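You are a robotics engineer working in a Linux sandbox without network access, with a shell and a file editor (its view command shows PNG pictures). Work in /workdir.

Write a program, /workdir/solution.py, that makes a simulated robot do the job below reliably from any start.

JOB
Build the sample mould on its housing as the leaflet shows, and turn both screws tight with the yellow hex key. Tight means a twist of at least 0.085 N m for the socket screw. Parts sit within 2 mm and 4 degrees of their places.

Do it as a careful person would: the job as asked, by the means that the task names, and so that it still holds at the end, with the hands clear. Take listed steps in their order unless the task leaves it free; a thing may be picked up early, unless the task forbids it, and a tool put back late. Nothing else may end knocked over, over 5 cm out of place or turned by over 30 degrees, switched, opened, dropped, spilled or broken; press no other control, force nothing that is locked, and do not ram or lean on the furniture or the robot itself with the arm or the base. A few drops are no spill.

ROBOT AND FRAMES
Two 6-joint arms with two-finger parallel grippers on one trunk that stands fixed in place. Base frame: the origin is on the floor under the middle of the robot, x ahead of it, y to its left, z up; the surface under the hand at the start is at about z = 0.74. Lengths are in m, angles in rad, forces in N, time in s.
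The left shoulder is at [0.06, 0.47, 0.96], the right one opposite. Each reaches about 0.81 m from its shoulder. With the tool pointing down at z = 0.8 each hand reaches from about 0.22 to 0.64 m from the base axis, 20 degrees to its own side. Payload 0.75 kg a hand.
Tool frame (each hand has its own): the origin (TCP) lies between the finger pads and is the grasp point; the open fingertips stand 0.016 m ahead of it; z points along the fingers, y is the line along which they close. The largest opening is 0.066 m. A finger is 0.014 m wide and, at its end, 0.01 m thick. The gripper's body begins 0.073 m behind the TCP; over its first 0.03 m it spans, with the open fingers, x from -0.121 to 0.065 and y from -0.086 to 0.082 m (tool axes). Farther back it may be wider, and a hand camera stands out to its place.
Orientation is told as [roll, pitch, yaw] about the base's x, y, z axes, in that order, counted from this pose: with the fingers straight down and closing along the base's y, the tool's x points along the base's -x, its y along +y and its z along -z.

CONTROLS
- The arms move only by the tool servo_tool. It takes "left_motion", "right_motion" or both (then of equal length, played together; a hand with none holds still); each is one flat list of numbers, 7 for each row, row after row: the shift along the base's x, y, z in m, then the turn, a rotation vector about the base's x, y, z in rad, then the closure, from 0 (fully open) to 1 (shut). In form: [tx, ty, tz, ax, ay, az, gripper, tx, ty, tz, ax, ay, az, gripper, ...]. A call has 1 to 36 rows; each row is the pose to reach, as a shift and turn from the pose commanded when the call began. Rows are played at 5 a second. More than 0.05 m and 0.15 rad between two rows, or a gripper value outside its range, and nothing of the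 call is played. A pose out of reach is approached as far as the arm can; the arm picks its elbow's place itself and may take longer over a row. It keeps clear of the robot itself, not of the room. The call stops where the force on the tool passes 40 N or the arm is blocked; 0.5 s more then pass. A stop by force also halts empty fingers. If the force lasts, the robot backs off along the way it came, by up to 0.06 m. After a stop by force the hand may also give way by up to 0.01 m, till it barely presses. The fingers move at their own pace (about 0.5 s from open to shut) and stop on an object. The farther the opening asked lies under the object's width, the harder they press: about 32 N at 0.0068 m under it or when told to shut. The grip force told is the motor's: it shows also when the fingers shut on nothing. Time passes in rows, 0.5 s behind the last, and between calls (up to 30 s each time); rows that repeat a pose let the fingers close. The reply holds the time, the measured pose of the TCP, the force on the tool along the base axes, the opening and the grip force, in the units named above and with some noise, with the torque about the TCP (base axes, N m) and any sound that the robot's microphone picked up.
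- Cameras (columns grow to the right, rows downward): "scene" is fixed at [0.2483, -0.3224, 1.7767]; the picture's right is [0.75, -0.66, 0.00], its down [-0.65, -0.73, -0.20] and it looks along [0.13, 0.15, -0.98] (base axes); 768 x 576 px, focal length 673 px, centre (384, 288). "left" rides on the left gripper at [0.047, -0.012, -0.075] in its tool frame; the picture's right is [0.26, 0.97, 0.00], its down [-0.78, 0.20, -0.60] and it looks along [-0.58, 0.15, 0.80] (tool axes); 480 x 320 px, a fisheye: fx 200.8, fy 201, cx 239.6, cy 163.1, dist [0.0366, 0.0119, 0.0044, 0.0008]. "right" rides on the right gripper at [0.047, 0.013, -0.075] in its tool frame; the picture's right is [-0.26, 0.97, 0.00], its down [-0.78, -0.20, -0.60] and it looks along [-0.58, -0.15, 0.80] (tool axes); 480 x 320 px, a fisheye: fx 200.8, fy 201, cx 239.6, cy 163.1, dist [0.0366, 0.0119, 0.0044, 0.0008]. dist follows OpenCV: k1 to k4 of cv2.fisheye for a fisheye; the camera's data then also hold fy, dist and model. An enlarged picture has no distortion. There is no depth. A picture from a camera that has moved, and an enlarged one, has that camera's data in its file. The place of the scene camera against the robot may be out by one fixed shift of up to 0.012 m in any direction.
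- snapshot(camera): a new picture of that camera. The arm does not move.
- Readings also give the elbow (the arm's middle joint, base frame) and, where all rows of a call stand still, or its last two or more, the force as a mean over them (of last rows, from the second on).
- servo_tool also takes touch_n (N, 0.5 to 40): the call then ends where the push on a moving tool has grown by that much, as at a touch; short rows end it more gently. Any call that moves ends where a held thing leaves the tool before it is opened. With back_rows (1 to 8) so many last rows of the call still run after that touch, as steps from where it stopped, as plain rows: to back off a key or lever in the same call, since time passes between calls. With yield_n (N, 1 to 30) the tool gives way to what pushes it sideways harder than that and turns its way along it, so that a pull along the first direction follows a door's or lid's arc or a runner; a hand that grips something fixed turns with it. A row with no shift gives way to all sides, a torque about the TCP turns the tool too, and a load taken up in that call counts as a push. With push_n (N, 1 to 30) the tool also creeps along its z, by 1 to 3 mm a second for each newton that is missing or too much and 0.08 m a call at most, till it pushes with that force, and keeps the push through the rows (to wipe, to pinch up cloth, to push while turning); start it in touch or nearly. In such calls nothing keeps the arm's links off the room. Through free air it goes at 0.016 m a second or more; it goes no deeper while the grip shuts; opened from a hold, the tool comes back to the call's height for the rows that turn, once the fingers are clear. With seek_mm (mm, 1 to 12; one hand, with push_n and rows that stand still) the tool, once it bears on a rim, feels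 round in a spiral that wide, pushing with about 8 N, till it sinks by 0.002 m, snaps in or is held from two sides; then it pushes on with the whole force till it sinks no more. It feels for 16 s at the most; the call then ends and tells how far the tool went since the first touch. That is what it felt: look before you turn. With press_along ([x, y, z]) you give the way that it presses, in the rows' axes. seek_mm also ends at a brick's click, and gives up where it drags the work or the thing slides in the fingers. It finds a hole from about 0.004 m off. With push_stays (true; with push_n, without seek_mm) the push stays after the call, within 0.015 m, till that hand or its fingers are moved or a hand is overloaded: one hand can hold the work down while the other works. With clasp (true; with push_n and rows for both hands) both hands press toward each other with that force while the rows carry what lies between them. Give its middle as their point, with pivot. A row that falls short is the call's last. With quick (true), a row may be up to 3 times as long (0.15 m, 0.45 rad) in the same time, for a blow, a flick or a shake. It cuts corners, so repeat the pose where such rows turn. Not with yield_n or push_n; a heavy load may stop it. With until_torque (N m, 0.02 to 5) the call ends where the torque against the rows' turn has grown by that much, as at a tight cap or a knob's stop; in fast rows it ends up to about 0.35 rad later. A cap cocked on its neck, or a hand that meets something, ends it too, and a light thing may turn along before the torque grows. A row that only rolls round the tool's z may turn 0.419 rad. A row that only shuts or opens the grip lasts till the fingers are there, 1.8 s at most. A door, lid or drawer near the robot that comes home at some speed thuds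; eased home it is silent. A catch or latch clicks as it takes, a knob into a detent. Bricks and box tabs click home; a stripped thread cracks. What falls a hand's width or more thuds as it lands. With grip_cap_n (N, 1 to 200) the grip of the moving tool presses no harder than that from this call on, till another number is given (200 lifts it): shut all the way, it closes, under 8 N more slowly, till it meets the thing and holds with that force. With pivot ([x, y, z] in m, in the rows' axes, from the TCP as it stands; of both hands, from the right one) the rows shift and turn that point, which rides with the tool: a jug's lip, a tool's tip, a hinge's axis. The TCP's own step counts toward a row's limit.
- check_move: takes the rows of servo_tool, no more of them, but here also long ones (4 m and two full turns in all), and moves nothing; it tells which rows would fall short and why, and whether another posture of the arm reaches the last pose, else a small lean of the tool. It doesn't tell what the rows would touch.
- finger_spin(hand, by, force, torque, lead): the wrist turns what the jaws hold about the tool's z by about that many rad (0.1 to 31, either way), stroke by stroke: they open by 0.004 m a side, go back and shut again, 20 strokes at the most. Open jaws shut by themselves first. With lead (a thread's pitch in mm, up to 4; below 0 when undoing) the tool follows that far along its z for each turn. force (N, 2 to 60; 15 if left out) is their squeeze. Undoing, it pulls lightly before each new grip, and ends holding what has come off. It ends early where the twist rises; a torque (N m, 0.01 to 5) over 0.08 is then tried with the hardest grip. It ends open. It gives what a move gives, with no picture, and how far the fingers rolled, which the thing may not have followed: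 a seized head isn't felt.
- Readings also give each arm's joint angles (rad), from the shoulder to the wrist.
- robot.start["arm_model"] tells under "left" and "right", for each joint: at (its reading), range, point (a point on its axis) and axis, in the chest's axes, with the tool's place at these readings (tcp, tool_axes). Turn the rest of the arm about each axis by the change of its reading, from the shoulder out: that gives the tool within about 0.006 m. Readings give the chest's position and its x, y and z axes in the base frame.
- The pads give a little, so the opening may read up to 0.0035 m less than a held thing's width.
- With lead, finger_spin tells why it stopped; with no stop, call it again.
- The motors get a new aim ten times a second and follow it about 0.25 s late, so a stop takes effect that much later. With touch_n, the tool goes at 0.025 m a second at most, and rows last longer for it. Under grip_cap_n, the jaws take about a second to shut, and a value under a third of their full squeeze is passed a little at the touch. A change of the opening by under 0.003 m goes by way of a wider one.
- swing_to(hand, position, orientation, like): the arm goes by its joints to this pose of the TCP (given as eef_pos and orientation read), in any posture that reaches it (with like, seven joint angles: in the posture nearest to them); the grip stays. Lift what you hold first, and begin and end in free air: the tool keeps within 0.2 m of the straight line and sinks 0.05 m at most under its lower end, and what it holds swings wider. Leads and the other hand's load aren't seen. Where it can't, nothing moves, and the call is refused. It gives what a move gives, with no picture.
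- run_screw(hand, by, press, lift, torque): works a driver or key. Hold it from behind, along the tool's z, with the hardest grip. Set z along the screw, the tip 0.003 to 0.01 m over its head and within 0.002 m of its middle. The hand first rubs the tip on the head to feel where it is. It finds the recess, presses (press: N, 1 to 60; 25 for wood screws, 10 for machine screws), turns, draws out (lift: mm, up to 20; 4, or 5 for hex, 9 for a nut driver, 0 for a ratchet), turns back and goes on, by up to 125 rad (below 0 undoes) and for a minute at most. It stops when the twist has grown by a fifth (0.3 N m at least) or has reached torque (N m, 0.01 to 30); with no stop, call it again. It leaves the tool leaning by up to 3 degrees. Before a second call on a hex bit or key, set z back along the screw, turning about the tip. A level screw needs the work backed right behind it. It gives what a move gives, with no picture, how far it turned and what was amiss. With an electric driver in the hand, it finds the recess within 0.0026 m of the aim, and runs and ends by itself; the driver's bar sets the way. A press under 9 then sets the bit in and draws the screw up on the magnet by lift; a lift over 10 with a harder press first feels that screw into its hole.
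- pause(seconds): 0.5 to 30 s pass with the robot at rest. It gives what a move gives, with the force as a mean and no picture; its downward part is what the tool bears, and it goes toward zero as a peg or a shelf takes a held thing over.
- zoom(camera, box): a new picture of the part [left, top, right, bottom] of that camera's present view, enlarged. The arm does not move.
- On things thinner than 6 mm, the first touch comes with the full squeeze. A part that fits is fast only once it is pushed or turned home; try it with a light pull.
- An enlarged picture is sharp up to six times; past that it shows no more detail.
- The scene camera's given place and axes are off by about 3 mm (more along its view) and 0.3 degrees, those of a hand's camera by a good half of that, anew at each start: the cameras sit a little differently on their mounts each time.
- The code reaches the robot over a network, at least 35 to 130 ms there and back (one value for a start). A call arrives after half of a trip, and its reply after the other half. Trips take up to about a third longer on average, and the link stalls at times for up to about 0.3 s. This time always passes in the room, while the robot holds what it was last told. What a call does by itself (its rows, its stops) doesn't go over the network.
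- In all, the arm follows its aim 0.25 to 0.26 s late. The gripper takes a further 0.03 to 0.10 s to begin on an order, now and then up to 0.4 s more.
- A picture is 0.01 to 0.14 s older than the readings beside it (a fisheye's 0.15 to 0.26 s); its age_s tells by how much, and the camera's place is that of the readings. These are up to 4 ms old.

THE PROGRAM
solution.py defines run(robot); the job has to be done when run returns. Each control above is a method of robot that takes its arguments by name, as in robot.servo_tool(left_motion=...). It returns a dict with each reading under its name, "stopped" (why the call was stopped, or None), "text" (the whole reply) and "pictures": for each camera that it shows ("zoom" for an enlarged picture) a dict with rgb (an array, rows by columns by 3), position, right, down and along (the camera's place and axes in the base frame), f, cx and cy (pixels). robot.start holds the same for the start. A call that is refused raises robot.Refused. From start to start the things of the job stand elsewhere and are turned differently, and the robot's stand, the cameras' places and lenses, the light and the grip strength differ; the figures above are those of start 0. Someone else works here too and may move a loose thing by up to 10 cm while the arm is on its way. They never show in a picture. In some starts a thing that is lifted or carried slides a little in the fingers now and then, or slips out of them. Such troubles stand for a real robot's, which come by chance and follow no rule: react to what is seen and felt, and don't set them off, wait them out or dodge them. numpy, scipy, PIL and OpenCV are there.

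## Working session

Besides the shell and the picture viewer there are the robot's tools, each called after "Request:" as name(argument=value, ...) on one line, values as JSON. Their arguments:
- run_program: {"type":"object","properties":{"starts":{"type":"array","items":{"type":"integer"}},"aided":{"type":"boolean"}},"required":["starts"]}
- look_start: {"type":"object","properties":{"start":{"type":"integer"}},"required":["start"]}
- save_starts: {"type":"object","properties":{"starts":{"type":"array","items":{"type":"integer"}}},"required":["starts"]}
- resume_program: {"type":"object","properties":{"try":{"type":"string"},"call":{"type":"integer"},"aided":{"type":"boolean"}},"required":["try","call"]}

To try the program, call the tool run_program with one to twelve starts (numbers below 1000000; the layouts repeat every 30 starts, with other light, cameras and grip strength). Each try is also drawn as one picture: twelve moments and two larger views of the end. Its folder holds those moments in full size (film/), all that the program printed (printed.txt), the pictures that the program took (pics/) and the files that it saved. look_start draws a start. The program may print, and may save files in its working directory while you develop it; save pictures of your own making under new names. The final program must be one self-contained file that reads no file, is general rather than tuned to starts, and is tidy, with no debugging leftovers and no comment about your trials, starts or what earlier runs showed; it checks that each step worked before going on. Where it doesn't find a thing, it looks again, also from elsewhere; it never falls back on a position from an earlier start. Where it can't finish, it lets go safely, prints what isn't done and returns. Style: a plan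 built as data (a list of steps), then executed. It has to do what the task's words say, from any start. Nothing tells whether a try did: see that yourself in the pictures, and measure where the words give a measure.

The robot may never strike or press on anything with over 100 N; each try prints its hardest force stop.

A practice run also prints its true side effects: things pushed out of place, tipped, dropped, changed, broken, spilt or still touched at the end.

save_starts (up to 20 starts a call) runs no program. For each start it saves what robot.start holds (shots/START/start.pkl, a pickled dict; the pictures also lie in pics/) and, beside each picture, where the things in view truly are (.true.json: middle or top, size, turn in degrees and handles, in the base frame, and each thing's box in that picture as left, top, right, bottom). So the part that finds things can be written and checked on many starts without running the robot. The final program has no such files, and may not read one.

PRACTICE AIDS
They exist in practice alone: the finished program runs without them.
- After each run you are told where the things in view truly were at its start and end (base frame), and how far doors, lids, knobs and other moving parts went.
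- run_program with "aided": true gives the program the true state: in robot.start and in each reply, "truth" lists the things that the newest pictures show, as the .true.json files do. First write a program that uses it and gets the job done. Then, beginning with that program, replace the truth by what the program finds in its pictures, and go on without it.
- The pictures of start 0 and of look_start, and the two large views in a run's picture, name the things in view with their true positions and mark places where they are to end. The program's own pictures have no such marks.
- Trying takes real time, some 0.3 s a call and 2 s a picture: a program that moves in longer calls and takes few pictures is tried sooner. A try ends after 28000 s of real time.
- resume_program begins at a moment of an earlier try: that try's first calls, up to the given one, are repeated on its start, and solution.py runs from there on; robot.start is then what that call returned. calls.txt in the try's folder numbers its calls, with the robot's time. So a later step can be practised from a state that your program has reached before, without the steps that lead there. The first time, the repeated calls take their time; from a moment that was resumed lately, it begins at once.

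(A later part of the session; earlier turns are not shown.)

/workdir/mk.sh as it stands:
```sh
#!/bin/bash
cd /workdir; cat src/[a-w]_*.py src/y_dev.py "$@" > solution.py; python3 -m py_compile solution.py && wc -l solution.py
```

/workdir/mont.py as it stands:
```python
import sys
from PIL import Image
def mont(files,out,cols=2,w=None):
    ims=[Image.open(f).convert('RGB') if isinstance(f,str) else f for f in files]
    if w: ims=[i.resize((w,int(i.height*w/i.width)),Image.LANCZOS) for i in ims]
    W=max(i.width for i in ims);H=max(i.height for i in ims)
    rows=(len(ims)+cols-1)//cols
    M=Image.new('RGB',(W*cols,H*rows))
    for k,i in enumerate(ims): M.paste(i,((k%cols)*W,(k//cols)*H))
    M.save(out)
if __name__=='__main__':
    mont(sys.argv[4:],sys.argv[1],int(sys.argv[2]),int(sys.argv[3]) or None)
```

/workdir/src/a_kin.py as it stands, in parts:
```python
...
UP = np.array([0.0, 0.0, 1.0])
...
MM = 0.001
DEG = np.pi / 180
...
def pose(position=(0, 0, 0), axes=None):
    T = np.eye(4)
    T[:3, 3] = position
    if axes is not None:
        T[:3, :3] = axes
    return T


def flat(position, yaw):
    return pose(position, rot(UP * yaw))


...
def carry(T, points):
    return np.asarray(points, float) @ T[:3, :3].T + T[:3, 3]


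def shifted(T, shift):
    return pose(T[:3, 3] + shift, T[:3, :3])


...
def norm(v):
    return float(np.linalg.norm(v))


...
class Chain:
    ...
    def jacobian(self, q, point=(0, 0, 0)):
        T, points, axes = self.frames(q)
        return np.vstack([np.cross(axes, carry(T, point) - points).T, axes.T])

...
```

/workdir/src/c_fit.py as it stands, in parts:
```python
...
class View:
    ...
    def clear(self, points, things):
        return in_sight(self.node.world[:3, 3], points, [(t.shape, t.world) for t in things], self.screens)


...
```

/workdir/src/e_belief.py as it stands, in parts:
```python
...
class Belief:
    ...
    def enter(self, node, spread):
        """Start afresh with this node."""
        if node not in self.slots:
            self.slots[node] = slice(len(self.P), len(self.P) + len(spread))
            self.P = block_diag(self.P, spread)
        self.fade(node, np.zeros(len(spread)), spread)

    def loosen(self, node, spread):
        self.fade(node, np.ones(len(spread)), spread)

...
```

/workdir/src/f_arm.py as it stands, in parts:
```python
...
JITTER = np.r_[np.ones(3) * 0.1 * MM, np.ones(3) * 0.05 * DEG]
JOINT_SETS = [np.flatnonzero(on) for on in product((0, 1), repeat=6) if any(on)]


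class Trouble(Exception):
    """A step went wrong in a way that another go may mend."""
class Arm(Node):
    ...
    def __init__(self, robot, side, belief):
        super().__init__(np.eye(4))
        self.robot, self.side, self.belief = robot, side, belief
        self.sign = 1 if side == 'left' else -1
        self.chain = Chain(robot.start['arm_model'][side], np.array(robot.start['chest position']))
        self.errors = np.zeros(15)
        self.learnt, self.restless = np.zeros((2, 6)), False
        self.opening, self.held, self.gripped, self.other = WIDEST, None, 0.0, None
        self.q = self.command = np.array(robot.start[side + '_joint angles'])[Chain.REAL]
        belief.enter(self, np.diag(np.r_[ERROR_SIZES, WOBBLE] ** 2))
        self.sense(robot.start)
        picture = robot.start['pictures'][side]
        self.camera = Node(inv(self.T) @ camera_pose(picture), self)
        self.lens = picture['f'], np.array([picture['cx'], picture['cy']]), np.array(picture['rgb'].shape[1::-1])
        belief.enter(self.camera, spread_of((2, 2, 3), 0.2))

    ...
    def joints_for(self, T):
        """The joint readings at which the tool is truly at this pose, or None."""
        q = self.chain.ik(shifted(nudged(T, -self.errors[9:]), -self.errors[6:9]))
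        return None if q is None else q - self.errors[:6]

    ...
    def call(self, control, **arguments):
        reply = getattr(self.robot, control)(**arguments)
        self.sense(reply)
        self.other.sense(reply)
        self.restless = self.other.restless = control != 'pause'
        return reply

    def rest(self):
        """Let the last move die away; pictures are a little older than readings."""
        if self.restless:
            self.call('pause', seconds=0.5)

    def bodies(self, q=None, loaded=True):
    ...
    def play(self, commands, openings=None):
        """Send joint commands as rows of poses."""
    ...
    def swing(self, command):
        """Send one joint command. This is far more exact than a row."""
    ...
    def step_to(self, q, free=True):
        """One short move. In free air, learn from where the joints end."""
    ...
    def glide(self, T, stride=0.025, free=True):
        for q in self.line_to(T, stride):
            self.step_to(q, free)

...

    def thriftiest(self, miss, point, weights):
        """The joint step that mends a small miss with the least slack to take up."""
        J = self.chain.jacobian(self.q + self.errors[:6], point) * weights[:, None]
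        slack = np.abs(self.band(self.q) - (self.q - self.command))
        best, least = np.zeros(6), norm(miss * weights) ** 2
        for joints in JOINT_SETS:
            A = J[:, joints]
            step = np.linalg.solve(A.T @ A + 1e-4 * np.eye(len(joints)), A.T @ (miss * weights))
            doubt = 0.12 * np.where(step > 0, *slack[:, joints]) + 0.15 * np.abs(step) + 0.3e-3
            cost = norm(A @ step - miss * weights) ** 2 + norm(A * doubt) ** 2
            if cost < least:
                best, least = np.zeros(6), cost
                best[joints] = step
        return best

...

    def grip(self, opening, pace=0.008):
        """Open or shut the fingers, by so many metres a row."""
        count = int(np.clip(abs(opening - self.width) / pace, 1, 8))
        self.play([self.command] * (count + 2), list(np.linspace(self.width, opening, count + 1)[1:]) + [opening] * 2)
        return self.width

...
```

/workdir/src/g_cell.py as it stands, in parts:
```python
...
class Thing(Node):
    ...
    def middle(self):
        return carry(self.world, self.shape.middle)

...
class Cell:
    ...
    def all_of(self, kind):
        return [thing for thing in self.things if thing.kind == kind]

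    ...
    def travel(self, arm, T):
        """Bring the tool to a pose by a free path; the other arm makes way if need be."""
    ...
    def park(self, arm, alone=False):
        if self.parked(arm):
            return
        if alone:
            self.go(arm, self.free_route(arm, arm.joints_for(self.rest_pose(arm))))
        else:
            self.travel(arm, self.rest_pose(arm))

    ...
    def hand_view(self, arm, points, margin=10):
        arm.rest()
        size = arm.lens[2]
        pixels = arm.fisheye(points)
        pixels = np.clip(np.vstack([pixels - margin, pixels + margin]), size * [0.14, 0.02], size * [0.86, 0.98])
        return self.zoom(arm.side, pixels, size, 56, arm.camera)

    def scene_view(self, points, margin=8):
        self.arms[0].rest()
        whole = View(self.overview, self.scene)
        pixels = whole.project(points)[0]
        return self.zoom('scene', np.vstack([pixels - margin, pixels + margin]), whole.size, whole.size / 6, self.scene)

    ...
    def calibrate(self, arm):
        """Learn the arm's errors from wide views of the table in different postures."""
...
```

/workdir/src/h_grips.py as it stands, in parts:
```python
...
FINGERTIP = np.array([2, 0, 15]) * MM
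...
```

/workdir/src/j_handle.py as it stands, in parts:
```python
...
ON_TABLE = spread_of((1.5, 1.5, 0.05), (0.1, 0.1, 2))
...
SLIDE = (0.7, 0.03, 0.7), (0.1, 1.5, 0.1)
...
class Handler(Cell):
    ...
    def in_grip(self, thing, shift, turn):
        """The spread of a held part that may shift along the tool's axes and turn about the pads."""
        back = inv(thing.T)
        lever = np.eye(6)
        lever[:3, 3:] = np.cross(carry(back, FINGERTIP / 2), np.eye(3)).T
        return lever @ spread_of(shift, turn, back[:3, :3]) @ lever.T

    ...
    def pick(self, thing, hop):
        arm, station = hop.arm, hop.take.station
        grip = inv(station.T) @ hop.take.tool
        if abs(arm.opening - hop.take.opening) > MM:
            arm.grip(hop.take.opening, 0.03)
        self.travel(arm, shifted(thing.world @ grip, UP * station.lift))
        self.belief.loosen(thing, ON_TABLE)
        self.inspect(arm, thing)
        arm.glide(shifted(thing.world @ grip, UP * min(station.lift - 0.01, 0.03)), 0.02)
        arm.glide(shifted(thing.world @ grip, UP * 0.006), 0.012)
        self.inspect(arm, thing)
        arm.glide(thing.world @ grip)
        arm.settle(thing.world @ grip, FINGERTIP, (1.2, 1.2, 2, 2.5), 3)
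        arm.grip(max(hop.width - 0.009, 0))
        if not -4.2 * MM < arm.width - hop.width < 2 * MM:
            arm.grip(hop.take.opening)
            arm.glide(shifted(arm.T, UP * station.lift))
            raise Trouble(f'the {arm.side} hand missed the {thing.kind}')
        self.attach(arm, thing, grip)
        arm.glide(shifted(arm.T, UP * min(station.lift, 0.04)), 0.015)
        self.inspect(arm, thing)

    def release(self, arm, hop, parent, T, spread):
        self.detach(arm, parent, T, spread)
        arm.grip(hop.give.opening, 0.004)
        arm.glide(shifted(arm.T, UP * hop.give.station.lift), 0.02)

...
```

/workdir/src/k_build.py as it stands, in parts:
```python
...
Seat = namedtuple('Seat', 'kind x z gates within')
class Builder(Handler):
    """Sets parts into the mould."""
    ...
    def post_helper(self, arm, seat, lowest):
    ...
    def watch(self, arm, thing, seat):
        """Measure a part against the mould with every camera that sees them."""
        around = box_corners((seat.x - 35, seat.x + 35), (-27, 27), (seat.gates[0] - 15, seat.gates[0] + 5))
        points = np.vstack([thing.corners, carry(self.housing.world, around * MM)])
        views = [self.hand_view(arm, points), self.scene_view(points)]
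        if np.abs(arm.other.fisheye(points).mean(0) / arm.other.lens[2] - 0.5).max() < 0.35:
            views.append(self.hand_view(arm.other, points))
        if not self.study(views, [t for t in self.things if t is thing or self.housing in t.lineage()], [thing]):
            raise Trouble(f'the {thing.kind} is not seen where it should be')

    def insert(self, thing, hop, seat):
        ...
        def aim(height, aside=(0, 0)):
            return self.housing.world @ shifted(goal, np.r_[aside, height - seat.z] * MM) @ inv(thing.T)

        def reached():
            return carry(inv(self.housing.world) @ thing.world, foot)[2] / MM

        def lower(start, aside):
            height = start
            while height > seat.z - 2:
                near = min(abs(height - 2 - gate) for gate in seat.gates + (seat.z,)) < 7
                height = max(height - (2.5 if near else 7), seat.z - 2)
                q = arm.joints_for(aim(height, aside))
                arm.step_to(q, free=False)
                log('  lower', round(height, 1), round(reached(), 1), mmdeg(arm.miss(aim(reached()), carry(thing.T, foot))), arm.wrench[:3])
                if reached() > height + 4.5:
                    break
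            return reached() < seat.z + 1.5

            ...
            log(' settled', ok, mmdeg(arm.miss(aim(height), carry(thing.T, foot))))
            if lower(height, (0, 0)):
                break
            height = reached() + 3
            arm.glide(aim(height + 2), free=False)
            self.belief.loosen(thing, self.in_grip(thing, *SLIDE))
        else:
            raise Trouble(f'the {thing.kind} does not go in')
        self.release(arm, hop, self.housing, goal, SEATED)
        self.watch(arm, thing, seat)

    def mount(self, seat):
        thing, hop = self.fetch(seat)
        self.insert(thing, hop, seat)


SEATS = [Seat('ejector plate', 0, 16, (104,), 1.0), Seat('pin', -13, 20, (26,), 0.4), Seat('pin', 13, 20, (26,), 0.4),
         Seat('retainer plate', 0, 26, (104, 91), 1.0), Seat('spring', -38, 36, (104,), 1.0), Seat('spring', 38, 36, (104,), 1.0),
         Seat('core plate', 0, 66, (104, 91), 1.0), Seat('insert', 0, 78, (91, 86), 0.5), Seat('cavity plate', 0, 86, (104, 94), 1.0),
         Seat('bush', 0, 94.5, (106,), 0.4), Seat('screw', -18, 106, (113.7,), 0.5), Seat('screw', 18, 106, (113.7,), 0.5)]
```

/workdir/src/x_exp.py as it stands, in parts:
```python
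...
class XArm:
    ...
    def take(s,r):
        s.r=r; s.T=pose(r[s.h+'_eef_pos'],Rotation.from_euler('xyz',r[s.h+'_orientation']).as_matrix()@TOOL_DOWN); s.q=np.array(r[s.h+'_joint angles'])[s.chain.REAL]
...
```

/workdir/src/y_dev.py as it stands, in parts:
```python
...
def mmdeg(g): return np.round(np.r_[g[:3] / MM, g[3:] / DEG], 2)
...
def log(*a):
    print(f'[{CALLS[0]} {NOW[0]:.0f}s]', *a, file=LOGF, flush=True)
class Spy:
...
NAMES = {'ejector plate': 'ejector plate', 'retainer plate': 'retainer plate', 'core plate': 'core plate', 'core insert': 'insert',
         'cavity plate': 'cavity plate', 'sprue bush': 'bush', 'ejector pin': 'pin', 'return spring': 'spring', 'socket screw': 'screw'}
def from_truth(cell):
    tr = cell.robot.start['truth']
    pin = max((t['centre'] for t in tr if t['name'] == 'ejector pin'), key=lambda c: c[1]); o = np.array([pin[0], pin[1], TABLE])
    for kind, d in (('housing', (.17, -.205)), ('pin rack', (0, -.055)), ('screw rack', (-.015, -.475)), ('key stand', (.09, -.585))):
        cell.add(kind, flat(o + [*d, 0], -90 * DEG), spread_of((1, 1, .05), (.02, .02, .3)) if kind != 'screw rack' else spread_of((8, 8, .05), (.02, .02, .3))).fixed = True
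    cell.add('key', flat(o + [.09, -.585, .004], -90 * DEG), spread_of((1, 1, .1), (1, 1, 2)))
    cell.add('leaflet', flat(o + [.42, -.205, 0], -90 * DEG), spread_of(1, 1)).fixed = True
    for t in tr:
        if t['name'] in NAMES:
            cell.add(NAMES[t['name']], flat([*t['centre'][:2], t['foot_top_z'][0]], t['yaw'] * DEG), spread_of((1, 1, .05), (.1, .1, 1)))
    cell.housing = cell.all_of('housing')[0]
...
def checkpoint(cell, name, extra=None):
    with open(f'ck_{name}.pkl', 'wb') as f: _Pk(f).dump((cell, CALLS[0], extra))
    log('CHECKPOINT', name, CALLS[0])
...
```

```bash
cd /workdir && python3 - <<'E'
s=open('src/f_arm.py').read()
s=s.replace("JOINT_SETS = [np.flatnonzero(on) for on in product((0, 1), repeat=6) if any(on)]\n",
"""AIM_WEIGHTS = np.array([1, 1, 0.4, 0.025, 0.025, 0.025])
JOINT_COSTS = np.array([0.1, 0.05, 0.05, 0.14, 0.14, 0.03])
CREEP_SHARES = np.array([0.85, 0.8, 0.7, 0.6, 0.6, 0.6])
CREEP_STEPS = np.array([0.5, 1.2, 1.65, 2, 2, 2]) * 1e-3
""")
s=s.replace('''        self.restless = self.other.restless = control != 'pause'
''','''        self.restless, self.urge = True, np.zeros(6)
''')
s=s.replace('''        """Let the last move die away; pictures are a little older than readings."""
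        if self.restless:
            self.call('pause', seconds=0.5)
''','''        """Take the strain off the joints, which would go on creeping towards their commands."""
        if self.restless:
            self.swing(self.q - self.band(self.q).mean(0))
            self.restless = False
''')
s=s.replace("self.learnt, self.restless = np.zeros((2, 6)), False","self.learnt, self.urge, self.restless = np.zeros((2, 6)), np.zeros(6), False")
a=s.index('    def thriftiest('); b=s.index('    def grip(self')
s=s[:a]+'''    def creep(self, T, point):
        """One step of a slow servo that brings a point of the tool to its place in this pose."""
        A = self.chain.jacobian(self.q + self.errors[:6], point) * AIM_WEIGHTS[:, None]
        step = np.linalg.solve(A.T @ A + np.diag(JOINT_COSTS ** 2), A.T @ (self.miss(T, point) * AIM_WEIGHTS))
        urge = np.clip(np.where(step * self.urge > 0, self.urge + 0.28 * step, 1e-6 * step), -0.012, 0.012)
        band = self.band(self.q)
        lead = CREEP_SHARES * np.ptp(band, axis=0) / 2 * np.clip(step / CREEP_STEPS, -1, 1)
        self.swing(self.q - band.mean(0) + lead + 0.52 * step + urge)
        self.urge = urge

    def settle(self, T, point, sideways, height, tries=8):
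        """Creep till the point is within so many mm of its place."""
        for _ in range(tries):
            miss = self.miss(T, point) / MM
            if norm(miss[:2]) < sideways and abs(miss[2]) < height:
                return
            self.creep(T, point)

'''+s[b:]
s=s.replace('''        count = int(np.clip(abs(opening - self.width) / pace, 1, 8))
        self.play([self.command] * (count + 2), list(np.linspace(self.width, opening, count + 1)[1:]) + [opening] * 2)
''','''        self.rest()
        count = int(np.clip(abs(opening - self.width) / pace, 1, 8))
        self.play([self.command] * (count + 2), list(np.linspace(self.width, opening, count + 1)[1:]) + [opening] * 2)
''')
open('src/f_arm.py','w').write(s)
s=open('src/g_cell.py').read()
s=s.replace("        self.arms[0].rest()\n","")
open('src/g_cell.py','w').write(s)
s=open('src/j_handle.py').read()
s=s.replace('''        arm.glide(thing.world @ grip)
        arm.settle(thing.world @ grip, FINGERTIP, (1.2, 1.2, 2, 2.5), 3)
''','''        arm.glide(shifted(thing.world @ grip, UP * MM))
        arm.settle(thing.world @ grip, FINGERTIP, 1.0, 0.8)
''')
s=s.replace('''        if abs(arm.opening - hop.take.opening) > MM:
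            arm.grip(hop.take.opening, 0.03)
''','''        arm.opening = hop.take.opening
        arm.play([arm.command] * 2)
''')
open('src/j_handle.py','w').write(s)
s=open('src/k_build.py').read()
a=s.index('        def lower(start, aside):'); b=s.index('        self.release(arm, hop, self.housing')
s=s[:a]+'''        def lower(aside):
            """Go down, slowly and only when well aimed at each gate, till the part stops."""
            heights = []
            while len(heights) < 60:
                height, point = reached(), carry(thing.T, foot)
                ahead = height - max([gate for gate in seat.gates if gate < height + 3] + [seat.z])
                astray = norm(arm.miss(aim(height, aside), point)[:2]) / MM
                log('  lower', round(height, 1), mmdeg(arm.miss(aim(height, aside), point)), arm.wrench[:3])
                step = min(2.5, ahead + 0.5 - 1.5 * (astray - seat.within)) if ahead > 0.5 else 2.5
                heights.append(height if step > 2 else np.inf)
                if height < seat.z + 0.2 or len(heights) > 4 and max(heights[-5:]) - height < 0.35:
                    break
                if ahead > 7 and not (len(heights) > 1 and heights[-2] - height < 0.7):
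                    arm.step_to(arm.joints_for(aim(height - min(ahead - 4, 8), aside)), free=False)
                else:
                    arm.creep(aim(height - step, aside), point)
            return reached() < seat.z + 1.5

        self.travel(arm, aim(seat.gates[0] + 14))
        self.post_helper(arm, seat, aim(seat.z))
        self.belief.loosen(thing, self.in_grip(thing, *SLIDE))
        self.watch(arm, thing, seat)
        arm.glide(aim(seat.gates[0] + 3.5), 0.006)
        for attempt in range(12):
            self.watch(arm, thing, seat)
            if lower((0, 0)):
                break
            log(' STUCK', reached())
            arm.glide(aim(reached() + 3.5), free=False)
            self.belief.loosen(thing, self.in_grip(thing, *SLIDE))
        else:
            raise Trouble(f'the {thing.kind} does not go in')
'''+s[b:]
s=s.replace("        views = [self.hand_view(arm, points), self.scene_view(points)]","        arm.other.rest()\n        views = [self.hand_view(arm, points), self.scene_view(points)]")
s=s[:s.index('SEATS = [')]+'''SEATS = [Seat('ejector plate', 0, 16, (104,), 0.8), Seat('pin', -13, 20, (26,), 0.2), Seat('pin', 13, 20, (26,), 0.2),
         Seat('retainer plate', 0, 26, (104, 91), 0.8), Seat('spring', -38, 36, (104,), 0.8), Seat('spring', 38, 36, (104,), 0.8),
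         Seat('core plate', 0, 66, (104, 91), 0.8), Seat('insert', 0, 78, (91, 86), 0.3), Seat('cavity plate', 0, 86, (104, 94), 0.8),
         Seat('bush', 0, 94.5, (106,), 0.2), Seat('screw', -18, 106, (113.7,), 0.3), Seat('screw', 18, 106, (113.7,), 0.3)]
'''
open('src/k_build.py','w').write(s)
s=open('src/y_dev.py').read()
s=s.replace("def from_truth(cell):\n    tr = cell.robot.start['truth']\n","def from_truth(cell, tr=None):\n    tr = tr or cell.robot.start['truth']\n")
s=s.replace("flat(o + [.42, -.205, 0], -90 * DEG)","flat(o + [.46, -.205, 0], -90 * DEG)")
s+='''
def refind(cell, kind):
    for arm in cell.arms: cell.park(arm)
    cell.robot.snapshot(camera='scene')
    for t in cell.robot.truth:
        if NAMES.get(t['name']) == kind and all(norm(x.middle[:2] - t['centre'][:2]) > .004 for x in cell.all_of(kind)):
            x = max((x for x in cell.all_of(kind) if x.parent is None), key=lambda x: min(norm(x.middle[:2] - u['centre'][:2]) for u in cell.robot.truth if NAMES.get(u['name']) == kind))
            x.T = flat([*t['centre'][:2], t['foot_top_z'][0]], t['yaw'] * DEG); cell.belief.enter(x, ON_TABLE); log('refound', kind, t['centre'])
'''
open('src/y_dev.py','w').write(s)
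E
cat > e11.py <<'E'
def run(robot):
    cell=Builder(Spy(robot)); from_truth(cell); L,R=cell.arms
    try:
        cell.park(R); cell.calibrate(L); cell.park(L); cell.calibrate(R)
        for arm in cell.arms: log(arm.side,arm.errors[:6]/DEG,arm.errors[6:9]/MM,mmdeg(arm.errors[9:]))
        checkpoint(cell,'0')
        for k,seat in enumerate(SEATS):
            log('#####',seat.kind)
            try: cell.mount(seat)
            except Trouble as e:
                if 'not where' not in str(e) or L.held or R.held: raise
                log('TROUBLE',e); refind(cell,seat.kind); cell.mount(seat)
            checkpoint(cell,str(k+1))
    except Trouble as e:
        log('TROUBLE',e); print('TROUBLE',e)
E
./mk.sh e11.py
```

```text
1673 solution.py
```

Request:
run_program(starts=[33,63], aided=true)

```text
start 33: the program ran to its end; ended at 302 s after 266 calls; force stops 0; side effects: none; picture: runs/017_start33/film.png
truly, at the start (base frame, m): ejector plate middle [0.391, 0.129, 0.745], turned 139.0 degrees; retainer plate middle [0.605, 0.188, 0.745], turned -52.0 degrees; core plate middle [0.564, 0.032, 0.75], turned 70.0 degrees; core insert middle [0.329, -0.195, 0.748], turned 43.0 degrees; cavity plate middle [0.477, -0.447, 0.75], turned -103.0 degrees; sprue bush middle [0.268, -0.494, 0.753], turned -156.0 degrees; ejector pin middle [0.33, 0.005, 0.78], turned -90.0 degrees; return spring middle [0.43, 0.231, 0.754], turned 92.0 degrees; ejector pin middle [0.33, -0.032, 0.78], turned -90.0 degrees; return spring middle [0.372, -0.271, 0.754], turned 146.0 degrees; socket screw middle [0.28, -0.163, 0.75], turned 79.0 degrees; socket screw middle [0.392, -0.306, 0.75], turned -14.0 degrees
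truly, at the end (base frame, m): ejector plate middle [0.5, -0.2, 0.761], turned -90.0 degrees; retainer plate middle [0.605, 0.188, 0.745], turned -52.0 degrees; core plate middle [0.564, 0.032, 0.75], turned 70.0 degrees; core insert middle [0.329, -0.195, 0.748], turned 43.0 degrees; cavity plate middle [0.477, -0.447, 0.75], turned -103.0 degrees; sprue bush middle [0.268, -0.494, 0.753], turned -156.0 degrees; ejector pin middle [0.5, -0.187, 0.796], turned -90.0 degrees; return spring middle [0.43, 0.231, 0.754], turned 92.0 degrees; ejector pin middle [0.33, -0.032, 0.78], turned -90.0 degrees; return spring middle [0.372, -0.271, 0.754], turned 146.0 degrees; socket screw middle [0.28, -0.163, 0.75], turned 79.0 degrees; socket screw middle [0.392, -0.306, 0.75], turned -14.0 degrees; leaflet middle [0.807, -0.214, 0.873], turned -97.0 degrees; t-handle hex key middle [0.42, -0.58, 0.796], turned -90.0 degrees
TROUBLE the right hand has no free path

start 63: the program ran to its end; ended at 776 s after 715 calls; force stops 1, the hardest at 40 N; side effects: md core is still touched; picture: runs/017_start63/film.png
truly, at the start (base frame, m): ejector plate middle [0.391, 0.129, 0.745], turned 139.0 degrees; retainer plate middle [0.605, 0.188, 0.745], turned -52.0 degrees; core plate middle [0.564, 0.032, 0.75], turned 70.0 degrees; core insert middle [0.329, -0.195, 0.748], turned 43.0 degrees; cavity plate middle [0.477, -0.447, 0.75], turned -103.0 degrees; sprue bush middle [0.268, -0.494, 0.753], turned -156.0 degrees; ejector pin middle [0.33, 0.005, 0.78], turned -90.0 degrees; return spring middle [0.43, 0.231, 0.754], turned 92.0 degrees; ejector pin middle [0.33, -0.032, 0.78], turned -90.0 degrees; return spring middle [0.372, -0.271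, 0.754], turned 146.0 degrees; socket screw middle [0.28, -0.163, 0.75], turned 79.0 degrees; socket screw middle [0.392, -0.306, 0.75], turned -14.0 degrees; t-handle hex key middle [0.42, -0.58, 0.796], turned -90.0 degrees
truly, at the end (base frame, m): ejector plate middle [0.5, -0.2, 0.761], turned -90.0 degrees; retainer plate middle [0.5, -0.2, 0.771], turned -90.0 degrees; core plate middle [0.559, 0.028, 0.751], turned 70.0 degrees; core insert middle [0.329, -0.195, 0.748], turned 43.0 degrees; cavity plate middle [0.477, -0.447, 0.75], turned -103.0 degrees; sprue bush middle [0.268, -0.494, 0.753], turned -156.0 degrees; ejector pin middle [0.5, -0.187, 0.796], turned -90.0 degrees; return spring middle [0.5, -0.238, 0.79], turned 149.0 degrees; ejector pin middle [0.5, -0.213, 0.796], turned 58.0 degrees; return spring middle [0.5, -0.162, 0.79], turned 90.0 degrees; socket screw middle [0.28, -0.163, 0.75], turned 79.0 degrees; socket screw middle [0.392, -0.306, 0.75], turned -14.0 degrees; leaflet middle [0.807, -0.214, 0.873], turned -97.0 degrees; rust guard can middle [0.88, 0.25, 0.831], turned -78.0 degrees
TROUBLE the right hand was stopped: stopped (right hand): the force on the tool passed its limit at 40 N (the readings are from after the stop); the commanded pose is now the measured one
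```

```bash
cd /workdir; cat > lg.py <<'E'
import sys,re
# compact log view: lg.py run [from_call [to_call]] [-l] 
a=[x for x in sys.argv[1:] if not x.startswith('-')]; full='-l' in sys.argv; nofit='-n' in sys.argv
lo=int(a[1]) if len(a)>1 else 0; hi=int(a[2]) if len(a)>2 else 1e9
buf=[]
def flush():
    if buf: print('   lower',' '.join(buf)); buf.clear()
for l in open(f'/workdir/runs/{a[0]}/log.txt'):
    m=re.match(r'\[(\d+) ',l)
    if m and not lo<=int(m.group(1))<=hi: continue
    if ' lower ' in l and not full:
        v=[float(x) for x in re.findall(r'-?\d+\.?\d*',l.split('lower')[1])]
        buf.append(f'{v[0]:.1f}({(v[1]**2+v[2]**2)**.5:.1f})'); continue
    if ' fit ' in l:
        if nofit: continue
        if not full:
            l=re.sub(r"\['(\d+)_.*?\]",r'',l); h,_,t=l.partition('|'); l=h[:75]+'|'+t
    flush(); print(re.sub(r' +',' ',l.rstrip())[:230])
flush()
E
python3 lg.py 017_start63 100 | cut -c1-250 | grep -v CHECKP | head -90
```

```text
   lower 91.3(0.4) 83.9(0.3) 76.2(0.5) 68.1(0.3) 60.2(0.5) 53.2(0.5) 46.0(0.2) 37.9(0.5) 30.3(0.4) 22.9(0.4) 22.5(0.2) 22.3(0.2) 21.0(0.3) 19.9(0.4) 18.2(0.2) 18.0(0.2) 18.0(0.2) 17.5(0.3) 17.4(0.3) 17.4(0.3) 17.4(0.4) 17.3(0.3)
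[130 170s] grip right 57.0 -> 56.6 [ 0.3 0. 0.59 0.06 -0.07 0.03]
[144 179s] fit Q=0.77 cpu=0.9 housing:0.74/1742 ejector:0.85/692 | cam[0.3, 0.7, -0.0, 0.0, -0.0, -0.0] left[0.2, -0.2, 0.7, -0.0, -0.1, -0.0]
[144 179s] ##### pin
[144 179s] chain pin cpu=1.1 right G[-1.0, 0.0, 41.0] [0.33, 0.01] dir[0.0, 0.17, -0.98] op20 -> [0.5, -0.19] dir[0.0, 0.17, -0.98] op13
[144 179s] chain pin cpu=0.5 right G[-1.0, 0.0, 31.0] [0.33, -0.03] dir[0.09, 0.15, -0.98] op20 -> [0.5, -0.19] dir[0.0, 0.17, -0.98] op13
[149 196s] fit Q=0.84 cpu=0.3 pin rac:0.89/220 pin:0.82/108 pin:0.65/85 |
[157 202s] fit Q=0.84 cpu=0.2 pin rac:0.87/180 pin:0.83/130 pin:0.76/146 |
[163 208s] grip right 0.0 -> 4.5 [-0.08 -0.1 0.41 -0.06 -0. 0.11]
[169 212s] fit Q=0.87 cpu=0.3 pin rac:0.90/174 pin:0.84/104 pin:0.77/102 | pin[-1.2, 0.3, 0.0, 0.2, 1.8, -0.0]
[176 226s] fit Q=0.78 cpu=0.9 housing:0.76/1078 ejector:0.81/498 pin:0.79/| pin[1.0, -0.2, 1.5, -0.3, -0.9, 0.0] right[-0.1, -0.4, 0.6, 0.3, 0.1, -0.1] left[-1.4, 1.0, -0.2, 0.0, 0.2, 0.1]
[183 230s] fit Q=0.78 cpu=0.5 housing:0.76/1088 ejector:0.80/494 pin:0.80/|
   lower 28.7(2.3) 29.0(0.7) 30.2(2.0) 30.2(2.9) 30.2(2.0) 29.1(1.3) 28.9(1.1) 28.7(0.9) 28.5(0.5) 27.2(0.6) 26.4(1.4) 26.2(1.8) 26.0(1.6) 23.2(0.3) 21.1(1.0) 21.3(0.7) 21.0(1.0) 21.2(1.1) 21.2(1.1) 21.2(1.1) 21.2(0.7) 21.1(0.8) 21.2(0.7) 21.0(1.1) 2
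[245 282s] grip right 13.0 -> 13.3 [ 0.5 -0.31 0.51 -0.06 0. 0.17]
[252 285s] fit Q=0.77 cpu=1.3 housing:0.75/1096 ejector:0.80/566 pin:0.81/| right[0.5, 0.1, -0.3, -0.1, 0.1, -0.1] left[-0.5, 0.1, -0.6, 0.0, 0.1, 0.0]
[252 285s] ##### pin
[252 285s] chain pin cpu=2.6 right G[3.0, -0.0, 31.0] [0.33, -0.03] dir[-0.09, 0.15, -0.98] op20 -> [0.5, -0.21] dir[0.0, -0.17, -0.98] op13
[257 306s] fit Q=0.84 cpu=0.2 pin rac:0.86/293 pin:0.71/88 | right[0.2, -0.6, -0.0, -0.0, 0.0, 0.0]
[265 312s] fit Q=0.80 cpu=0.2 pin rac:0.82/212 pin:0.73/128 |
[269 316s] grip right 0.0 -> 5.3 [ 0.84 -0.82 0.02 -0.21 0. 0.02]
[275 320s] fit Q=0.89 cpu=0.3 pin rac:0.89/153 pin:0.63/12 | pin[1.0, 0.5, 0.2, 0.3, -0.9, 0.0]
[282 337s] fit Q=0.73 cpu=0.8 housing:0.69/1172 ejector:0.80/479 pin:0.64/| pin[-0.7, -0.8, 0.5, -0.7, 0.4, 0.0] cam[0.8, 0.5, 0.8, 0.0, -0.0, -0.0] left[-1.2, 0.4, -0.2, 0.1, 0.2, -0.0]
[290 342s] fit Q=0.71 cpu=0.4 housing:0.67/1101 ejector:0.78/453 pin:0.73/| left[0.0, -0.2, -0.7, 0.1, 0.1, -0.1]
   lower 29.4(0.4) 29.5(1.0) 28.6(0.6) 28.6(1.1) 28.6(2.2) 28.8(0.6) 30.1(2.0) 29.9(2.1) 29.9(0.8) 29.8(0.9) 28.8(0.6) 27.6(1.0) 27.4(1.6) 27.7(0.7) 27.6(0.4) 28.8(1.4) 28.6(1.9) 28.5(1.1) 28.1(1.0) 28.0(0.7) 27.4(0.4) 27.6(0.6) 27.9(1.0) 27.5(0.9) 2
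[352 394s] grip right 13.0 -> 12.7 [-0.23 0.59 0.37 0.23 0.12 -0.13]
[359 397s] fit Q=0.74 cpu=1.2 housing:0.68/1110 ejector:0.80/531 pin:0.79/| pin[0.6, 0.3, -0.0, -0.2, 0.0, 0.0] left[-0.4, 0.1, -0.6, -0.0, 0.2, -0.1]
[359 397s] ##### retainer plate
[359 397s] chain retainer plate cpu=1.5 left G[6.0, 0.0, 19.0] [0.61, 0.19] dir[0.21, -0.27, -0.94] op64 -> [0.4, -0.0] dir[-0.0, -0.34, -0.94] op64 ; right G[-2.0, 0.0, 20.0] [0.4, -0.0] dir[0.0, 0.34, -0.94] op64 -> [0.5, -0.2] 
[363 409s] fit Q=0.94 cpu=0.1 retaine:0.94/414 | left[-0.4, -0.0, 0.9, 0.0, -0.2, 0.0]
[369 413s] fit Q=0.94 cpu=0.1 retaine:0.94/420 |
[375 419s] grip left 41.0 -> 49.7 [-0.01 0.32 0.41 0.25 0.06 -0.02]
[380 422s] fit Q=0.93 cpu=0.1 retaine:0.94/385 core pl:0.68/14 | retaine[-0.7, -0.0, 0.0, -0.1, -0.0, 0.1]
[383 429s] fit Q=0.92 cpu=0.2 pin rac:0.78/108 retaine:0.95/384 | left[0.3, -0.4, 0.5, -0.1, -0.0, -0.1]
[389 433s] fit Q=0.94 cpu=0.1 pin rac:0.75/53 retaine:0.95/391 |
[393 438s] grip left 64.0 -> 63.9 [ 0.01 -0.4 0.29 -0.11 -0.17 0. ]
[398 441s] fit Q=0.93 cpu=0.2 pin rac:0.61/29 retaine:0.94/414 |
[398 441s] chain retainer plate cpu=0.6 right G[-2.0, 0.0, 20.0] [0.41, -0.0] dir[-0.0, 0.34, -0.94] op64 -> [0.5, -0.2] dir[0.0, 0.34, -0.94] op57
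[403 456s] fit Q=0.96 cpu=0.2 retaine:0.96/493 |
[408 459s] fit Q=0.96 cpu=0.2 retaine:0.96/503 |
[413 464s] grip right 41.0 -> 49.7 [-0.56 -0.55 0.32 -0.25 0.2 0.13]
[419 468s] fit Q=0.96 cpu=0.2 retaine:0.96/463 core pl:0.44/4 |
[426 481s] fit Q=0.83 cpu=1.1 housing:0.74/1010 ejector:0.76/166 retaine:0|
[433 486s] fit Q=0.84 cpu=0.4 housing:0.74/968 ejector:0.78/171 retaine:0.|
   lower 106.4(0.9) 106.5(0.7) 107.2(0.4) 107.2(0.9) 105.9(0.4) 104.2(0.4) 101.7(0.6) 99.6(0.9) 96.3(0.4) 96.3(0.5) 96.8(0.1) 96.8(0.1) 96.7(0.2)
[446 497s] STUCK 96.74648922869544
[451 499s] fit Q=0.85 cpu=1.3 housing:0.76/980 ejector:0.79/193 retaine:0.|
   lower 100.0(0.8) 96.2(0.3) 96.6(0.3) 96.6(0.4) 96.4(0.6) 95.3(0.3) 93.5(0.4) 93.1(0.4) 90.8(0.1) 87.6(0.4) 81.3(0.1) 75.0(0.3) 67.8(0.2) 61.0(0.2) 53.9(0.3) 46.9(0.2) 39.9(0.3) 33.3(0.6) 30.8(0.2) 30.9(0.2) 31.1(0.5) 31.0(0.6) 30.9(0.6)
[476 521s] STUCK 30.943038285756618
[482 524s] fit Q=0.79 cpu=1.3 housing:0.77/1235 ejector:0.74/134 retaine:0| left[-0.7, 0.6, 0.4, 0.1, 0.0, 0.1]
   lower 32.3(0.5) 32.4(0.2) 32.5(0.4) 32.0(0.2) 32.0(0.1) 31.8(0.1) 30.5(0.1) 28.2(0.4) 26.8(0.1) 26.7(0.1) 26.6(0.1) 26.6(0.1) 26.6(0.1)
[496 537s] grip right 57.0 -> 56.7 [ 0.2 0. 0.3 -0. -0. -0.11]
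[506 543s] fit Q=0.80 cpu=1.0 housing:0.77/1737 ejector:0.78/151 retaine:0|
[506 543s] ##### spring
[506 543s] chain spring cpu=2.1 left G[2.0, -0.0, 20.0] [0.43, 0.23] dir[0.0, 0.0, -1.0] op34 -> [0.27, 0.05] dir[0.0, 0.0, -1.0] op34 ; right G[-3.0, 0.0, 29.0] [0.27, 0.05] dir[-0.17, 0.3, -0.94] op34 -> [0.5, -0.16] dir[0.0, 0.
[506 543s] chain spring cpu=1.7 right G[-3.0, 0.0, 29.0] [0.37, -0.27] dir[-0.28, 0.19, -0.94] op34 -> [0.5, -0.16] dir[0.0, 0.34, -0.94] op27
[510 554s] fit Q=0.75 cpu=0.3 insert:0.76/45 spring:0.77/163 screw:0.66/13| right[0.0, 0.3, -0.9, -0.1, 0.3, 0.0]
[519 560s] fit Q=0.76 cpu=0.3 insert:0.79/113 spring:0.78/171 screw:0.67/1| right[0.6, 0.0, -0.7, -0.2, 0.1, -0.0]
[523 565s] grip right 10.6 -> 18.8 [-0.2 -0.12 0.2 -0.03 0.15 0.03]
[530 570s] fit Q=0.75 cpu=0.3 insert:0.75/18 spring:0.82/113 screw:0.64/58| spring[-0.6, -0.2, 0.6, -0.1, 0.8, -0.0]
[538 590s] fit Q=0.77 cpu=1.2 housing:0.75/1146 ejector:0.67/45 retaine:0.| left[0.6, 0.4, 0.3, 0.1, -0.2, -0.1]
[545 595s] fit Q=0.76 cpu=0.8 housing:0.75/1150 ejector:0.62/61 retaine:0.|
   lower 106.9(2.6) 108.1(1.1) 108.0(1.2) 107.4(0.9) 106.8(1.3) 105.0(1.0) 104.7(0.7) 103.8(0.3) 100.3(0.5) 92.9(0.7) 86.0(0.5) 78.5(0.5) 71.5(0.5) 64.3(0.5) 56.2(0.3) 48.7(0.7) 40.8(0.5) 40.4(0.4) 40.4(0.5) 40.3(0.7) 37.2(0.6) 36.1(0.1)
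[573 619s] grip right 26.6 -> 27.1 [ 1.11 0.41 1.19 0.06 -0.16 0.05]
[583 625s] fit Q=0.77 cpu=1.3 housing:0.74/1294 ejector:0.67/143 retaine:0| spring[-0.0, -0.5, 0.1, 0.1, 0.0, -0.0] right[-0.3, -0.4, 0.7, 0.0, -0.0, 0.0] left[-0.6, 0.4, 0.1, 0.1, 0.1, -0.0]
[583 625s] ##### spring
[583 625s] chain spring cpu=2.7 left G[2.0, 0.0, 20.0] [0.43, 0.23] dir[0.0, 0.0, -1.0] op34 -> [0.27, -0.0] dir[0.0, 0.0, -1.0] op34 ; right G[-1.0, 0.0, 21.0] [0.27, -0.0] dir[-0.15, 0.09, -0.98] op34 -> [0.5, -0.24] dir[0.0, -0
[587 638s] fit Q=0.76 cpu=0.2 spring:0.76/172 |
[594 643s] fit Q=0.73 cpu=0.2 spring:0.73/177 | left[-0.0, 0.0, -0.6, 0.1, -0.0, 0.0]
[599 649s] grip left 10.6 -> 18.6 [ 1.3 -0.19 0.47 -0.1 -0.29 -0.17]
[605 653s] fit Q=0.74 cpu=0.1 spring:0.74/117 | spring[0.6, 0.1, 0.7, 0.2, 0.4, -0.0]
[608 657s] fit Q=0.88 cpu=0.2 pin rac:0.83/34 spring:0.86/115 | spring[-0.1, 0.0, 0.5, 0.0, -1.3, 0.0] left[0.6, -0.1, 0.2, -0.1, 0.1, 0.1]
[613 661s] fit Q=0.88 cpu=0.1 pin rac:0.77/19 spring:0.87/118 |
[617 665s] grip left 33.6 -> 33.7 [ 0.41 -0.4 0.28 -0.2 -0.12 -0.05]
[623 669s] fit Q=0.90 cpu=0.2 pin rac:0.91/68 spring:0.86/165 | left[-0.5, 0.1, 0.2, 0.0, 0.0, 0.1]
[623 669s] chain spring cpu=1.8 right G[-1.0, 0.0, 21.0] [0.27, -0.0] dir[-0.15, 0.09, -0.98] op34 -> [0.5, -0.24] dir[0.0, -0.17, -0.98] op27
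[628 685s] fit Q=0.90 cpu=0.2 pin rac:0.93/157 spring:0.84/165 | right[-0.0, -0.1, 0.9, 0.0, 0.1, 0.1]
[634 689s] fit Q=0.85 cpu=0.2 pin rac:0.89/96 spring:0.80/170 | right[-0.0, -0.0, -0.6, -0.1, -0.2, 0.1]
[642 697s] grip right 10.6 -> 18.8 [ 0.03 -0.32 0.52 -0.16 0.08 0.2 ]
[648 701s] fit Q=0.91 cpu=0.2 pin rac:0.93/127 spring:0.84/100 | spring[-0.2, 0.6, -0.1, 0.7, 0.3, -0.0]
[656 720s] fit Q=0.78 cpu=1.1 housing:0.74/559 retaine:0.91/183 pin:0.62/8| right[0.8, 0.4, -0.9, 0.1, -0.3, -0.1] left[0.7, 0.9, -1.2, 0.0, -0.1, 0.2]
[663 724s] fit Q=0.78 cpu=0.9 housing:0.74/518 retaine:0.86/237 pin:0.67/9|
   lower 107.3(1.4) 107.6(0.5) 107.2(1.2) 105.3(1.1) 104.6(0.8) 103.8(0.5) 101.3(0.3) 98.8(0.7) 90.5(0.1) 82.1(0.2) 73.7(0.7) 65.4(0.4) 57.0(0.3) 48.5(0.2) 40.1(0.7) 39.4(0.2) 39.0(0.1) 38.5(0.1) 37.3(0.5) 36.4(0.3) 36.3(0.5) 36.3(0.5) 36.2(0.6)
[688 747s] grip right 26.6 -> 27.0 [ 0.35 1. -0.16 0.35 -0.04 -0.1 ]
[698 752s] fit Q=0.80 cpu=1.4 housing:0.79/500 ejector:0.80/53 retaine:0.8| spring[-0.2, -0.5, 0.0, 0.2, 0.1, -0.0] left[0.1, -0.5, -1.0, -0.0, 0.2, -0.1]
[698 752s] ##### core plate
[698 752s] chain core plate cpu=0.0 right G[-19.0, -0.0, 28.0] [0.56, 0.03] dir[0.27, 0.72, -0.64] op64 -> [0.5, -0.2] dir[0.0, 0.77, -0.64] op57
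[702 764s] fit Q=0.73 cpu=0.2 core pl:0.73/543 |
[708 768s] fit Q=0.70 cpu=0.2 core pl:0.70/548 |
[712 773s] grip right 41.0 -> 49.7 [ 0.07 1.46 1.82 0.3 -0.25 0.06]
[715 776s] STOPPED swing_to stopped (right hand): the force on the tool passed its limit at 40 N (the readings are from after the stop); the commanded pose is now the measured one
```

```bash
cd /workdir && python3 lg.py 017_start63 183 215 -l -n | cut -c1-110; python3 lg.py 017_start63 452 476 -l -n | cut -c1-110;  tail -5 runs/017_start63/calls.txt; python3 lg.py 017_start33 255 | cut -c1-200
```

```text
[183 230s] lower 28.7 [ 1.78 1.44 -0. 0.26 -0.83 0.46] [-3.7 -2.3 -1.8]
[184 232s] lower 29.0 [-0.27 0.67 -0. 0.07 -0.44 0.41] [-12.7 -7.5 1.3]
[185 233s] lower 30.2 [-1.85 -0.63 -0. -0.05 -0.17 0.18] [-15.1 -8.3 2.5]
[186 234s] lower 30.2 [-2.64 -1.3 -0. -0.12 0.1 -0. ] [-1.7 -1.7 3.5]
[187 234s] lower 30.2 [-1.62 -1.14 0. -0.06 -0.07 -0.03] [14.4 7.4 -3.7]
[188 235s] lower 29.1 [-0.75 -1.02 0. -0.05 -0.29 -0.02] [-6.2 -3.5 2.3]
[189 236s] lower 28.9 [-0.65 -0.92 0. -0.05 -0.29 -0.02] [-1.4 -1.3 3. ]
[190 237s] lower 28.7 [-0.57 -0.73 0. 0.07 -0.29 -0.02] [-0.6 -1.5 3.4]
[191 238s] lower 28.5 [-0.32 -0.33 0. 0.07 -0.35 -0.03] [-3.6 -1.4 4.1]
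[192 238s] lower 27.2 [-0.58 -0.24 -0. 0.19 -0.4 -0.09] [-14.9 -7.5 1.8]
[193 239s] lower 26.4 [-1.23 -0.65 -0. 0.06 -0.29 -0.02] [-8.7 -5. 2.8]
[194 240s] lower 26.2 [-1.51 -0.96 0. 0.06 -0.18 -0.06] [2.1 0.5 6.7]
[195 241s] lower 26.0 [-1.23 -0.95 0. 0.06 -0.29 -0.02] [1.8 1.7 6. ]
[196 242s] lower 23.2 [ 0.28 -0.16 0. 0.18 -0.57 -0.03] [-7.3 -3.9 2.1]
[197 242s] lower 21.1 [-0.9 -0.42 -0. 0.24 -0.57 -0.09] [-17.3 -9.9 3.6]
[198 243s] lower 21.3 [-0.44 -0.59 0. 0.25 -0.8 -0.06] [-1.4 -0.8 -3.5]
[199 244s] lower 21.0 [-0.77 -0.71 0. 0.12 -0.58 -0.09] [-0.9 -1.2 4.5]
[200 245s] lower 21.2 [-0.89 -0.61 0. 0.24 -0.57 -0.08] [11.9 7.2 -3.6]
[201 246s] lower 21.2 [-0.87 -0.71 0. 0.12 -0.58 -0.09] [14.9 6.8 -1.1]
[202 247s] lower 21.2 [-0.85 -0.62 0. 0.11 -0.47 -0.07] [13.7 7.4 -2.2]
[203 247s] lower 21.2 [-0.43 -0.57 0. 0.05 -0.47 -0.02] [ 1. 1.2 -2.5]
[204 248s] lower 21.1 [-0.52 -0.67 0. 0.05 -0.48 -0.19] [3.3 1.2 2.9]
[205 249s] lower 21.2 [-0.42 -0.57 0. 0.05 -0.48 -0.19] [4.9 3. 1. ]
[206 250s] lower 21.0 [-0.81 -0.67 0. -0.06 -0.48 0.09] [-1.9 0. 4. ]
[207 251s] lower 21.3 [-0.71 -0.67 0. -0.06 -0.48 0.09] [ 6.5 4.4 -3.2]
[208 251s] lower 21.2 [-0.94 -0.47 -0. -0.07 -0.43 -0.01] [12.5 8.2 2.5]
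[209 252s] lower 21.3 [-0.14 -0.06 -0. 0.06 -0.59 -0.04] [ 0.8 0.2 -3.5]
[210 253s] lower 21.4 [-0.8 -0.46 0. -0.06 -0.49 -0.02] [-10.5 -6.5 3. ]
[211 254s] lower 21.4 [-0.98 -0.58 0. -0.07 -0.37 -0. ] [3.8 1.9 0.8]
[212 255s] lower 21.4 [-1. -0.38 -0. 0.05 -0.37 -0.06] [11.1 5.9 -1.3]
[213 255s] lower 21.4 [-0.49 -0.18 -0. 0.04 -0.37 -0.06] [-3.7 -2.7 -1.7]
[214 256s] lower 21.2 [-0.98 -0.49 -0. 0.04 -0.25 -0.04] [-7.4 -4.2 2.2]
[215 257s] lower 21.5 [-0.69 -0.67 0. 0.05 -0.37 -0.17] [ 4.9 3.1 -3.7]
[453 502s] lower 96.2 [ 0.07 0.26 -0. 0.07 0.17 0. ] [-2. 0.1 3.9]
[454 503s] lower 96.6 [-0.33 -0.03 -0. 0.07 0.17 0.01] [-14.8 -6.9 -1.9]
[455 504s] lower 96.6 [-0.43 -0.13 -0. 0.07 0.17 0.01] [-5.5 -2.7 2.5]
[456 505s] lower 96.4 [-0.57 -0.25 -0. 0.06 0.28 -0.07] [0.2 0.6 2.6]
[457 506s] lower 95.3 [0.32 0.13 0. 0.19 0.02 0.06] [-9.1 -3.3 1.4]
[458 506s] lower 93.5 [ 0.35 0.02 0. 0.32 -0.29 -0.12] [-13.6 -5.8 0.2]
[459 507s] lower 93.1 [-0.43 -0.02 -0. 0.3 -0.07 0.01] [-8.1 -3.5 1.5]
[460 508s] lower 90.8 [ 0.13 0.03 0. 0.37 -0.44 -0.07] [-6.7 -3.1 1.9]
[461 509s] lower 87.6 [ 0.35 0.18 0. 0.49 -0.7 -0.07] [-14.2 -4.8 0.6]
[463 510s] lower 81.3 [-0.13 0.03 -0. 0.13 -0.17 0.37] [2.4 0.2 4.1]
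[465 512s] lower 75.0 [-0.25 0.17 -0. 0.15 -0.18 0.23] [4.1 1.7 4.2]
[466 513s] lower 67.8 [-0.16 0.06 -0. 0.11 -0.18 0.14] [3. 1.6 3.5]
[467 514s] lower 61.0 [-0.13 0.09 -0. 0.19 -0.07 0.16] [3.9 2.3 3.8]
[468 514s] lower 53.9 [ 0.06 0.28 -0. 0.15 -0.08 0.12] [3.1 2.6 3. ]
[469 515s] lower 46.9 [ 0.18 0.08 0. 0.12 -0.19 0.06] [3. 1.8 3.3]
[470 516s] lower 39.9 [ 0.33 -0.05 0. 0.08 -0.09 0.07] [3.7 2.1 3.6]
[471 517s] lower 33.3 [ 0.57 -0. 0. -0.07 -0.21 -0. ] [1.6 1.2 4.1]
[472 518s] lower 30.8 [ 0.24 -0. 0. 0.03 -0.09 0.09] [3.5 0.7 3.8]
[473 518s] lower 30.9 [ 0.02 0.17 -0. 0.15 -0.08 0.04] [-14.8 -5.8 1.4]
[474 519s] lower 31.1 [-0.48 -0.22 -0. 0.15 -0.08 0.04] [-16. -6.9 2.8]
[475 520s] lower 31.0 [-0.48 -0.32 -0. 0.15 -0.08 0.04] [-6.2 -3.1 2.4]
[476 521s] lower 30.9 [-0.48 -0.32 -0. 0.15 -0.08 0.04] [-7.1 -2.6 4.4]
[476 521s] STUCK 30.943038285756618
711 771.0 s swing_to
712 772.8 s servo_tool
713 773.5 s swing_to
714 774.4 s swing_to
715 775.5 s swing_to
[257 286s] grip right 13.0 -> 12.6 [ 0.1 -0.2 0.3 -0. 0. -0. ]
[264 289s] fit Q=0.75 cpu=1.1 housing:0.71/1701 ejector:0.80/778 pin:0.81/|
[264 289s] CHECKPOINT 2 264
[264 289s] ##### pin
[264 289s] chain pin cpu=2.6 right G[3.0, 0.0, 63.0] [0.33, -0.03] dir[-0.09, 0.15, -0.98] op20 -> [0.5, -0.21] dir[0.0, -0.17, -0.98] op13
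[266 302s] TROUBLE the right hand has no free path
```

```bash
cd /workdir && ls runs/017_start63/film/ && python3 mont.py v/a.png 3 426 runs/017_start63/ov/0181_r.jpg runs/017_start63/ov/0182_s.jpg runs/017_start63/ov/0183_l.jpg runs/017_start63/ov/0661_r.jpg runs/017_start63/ov/0662_s.jpg runs/017_start63/ov/0663_l.jpg
```

```text
00_0s.png
01_29s.png
02_68s.png
03_99s.png
04_148s.png
05_183s.png
06_253s.png
07_314s.png
08_438s.png
09_540s.png
10_701s.png
11_776s.png
```

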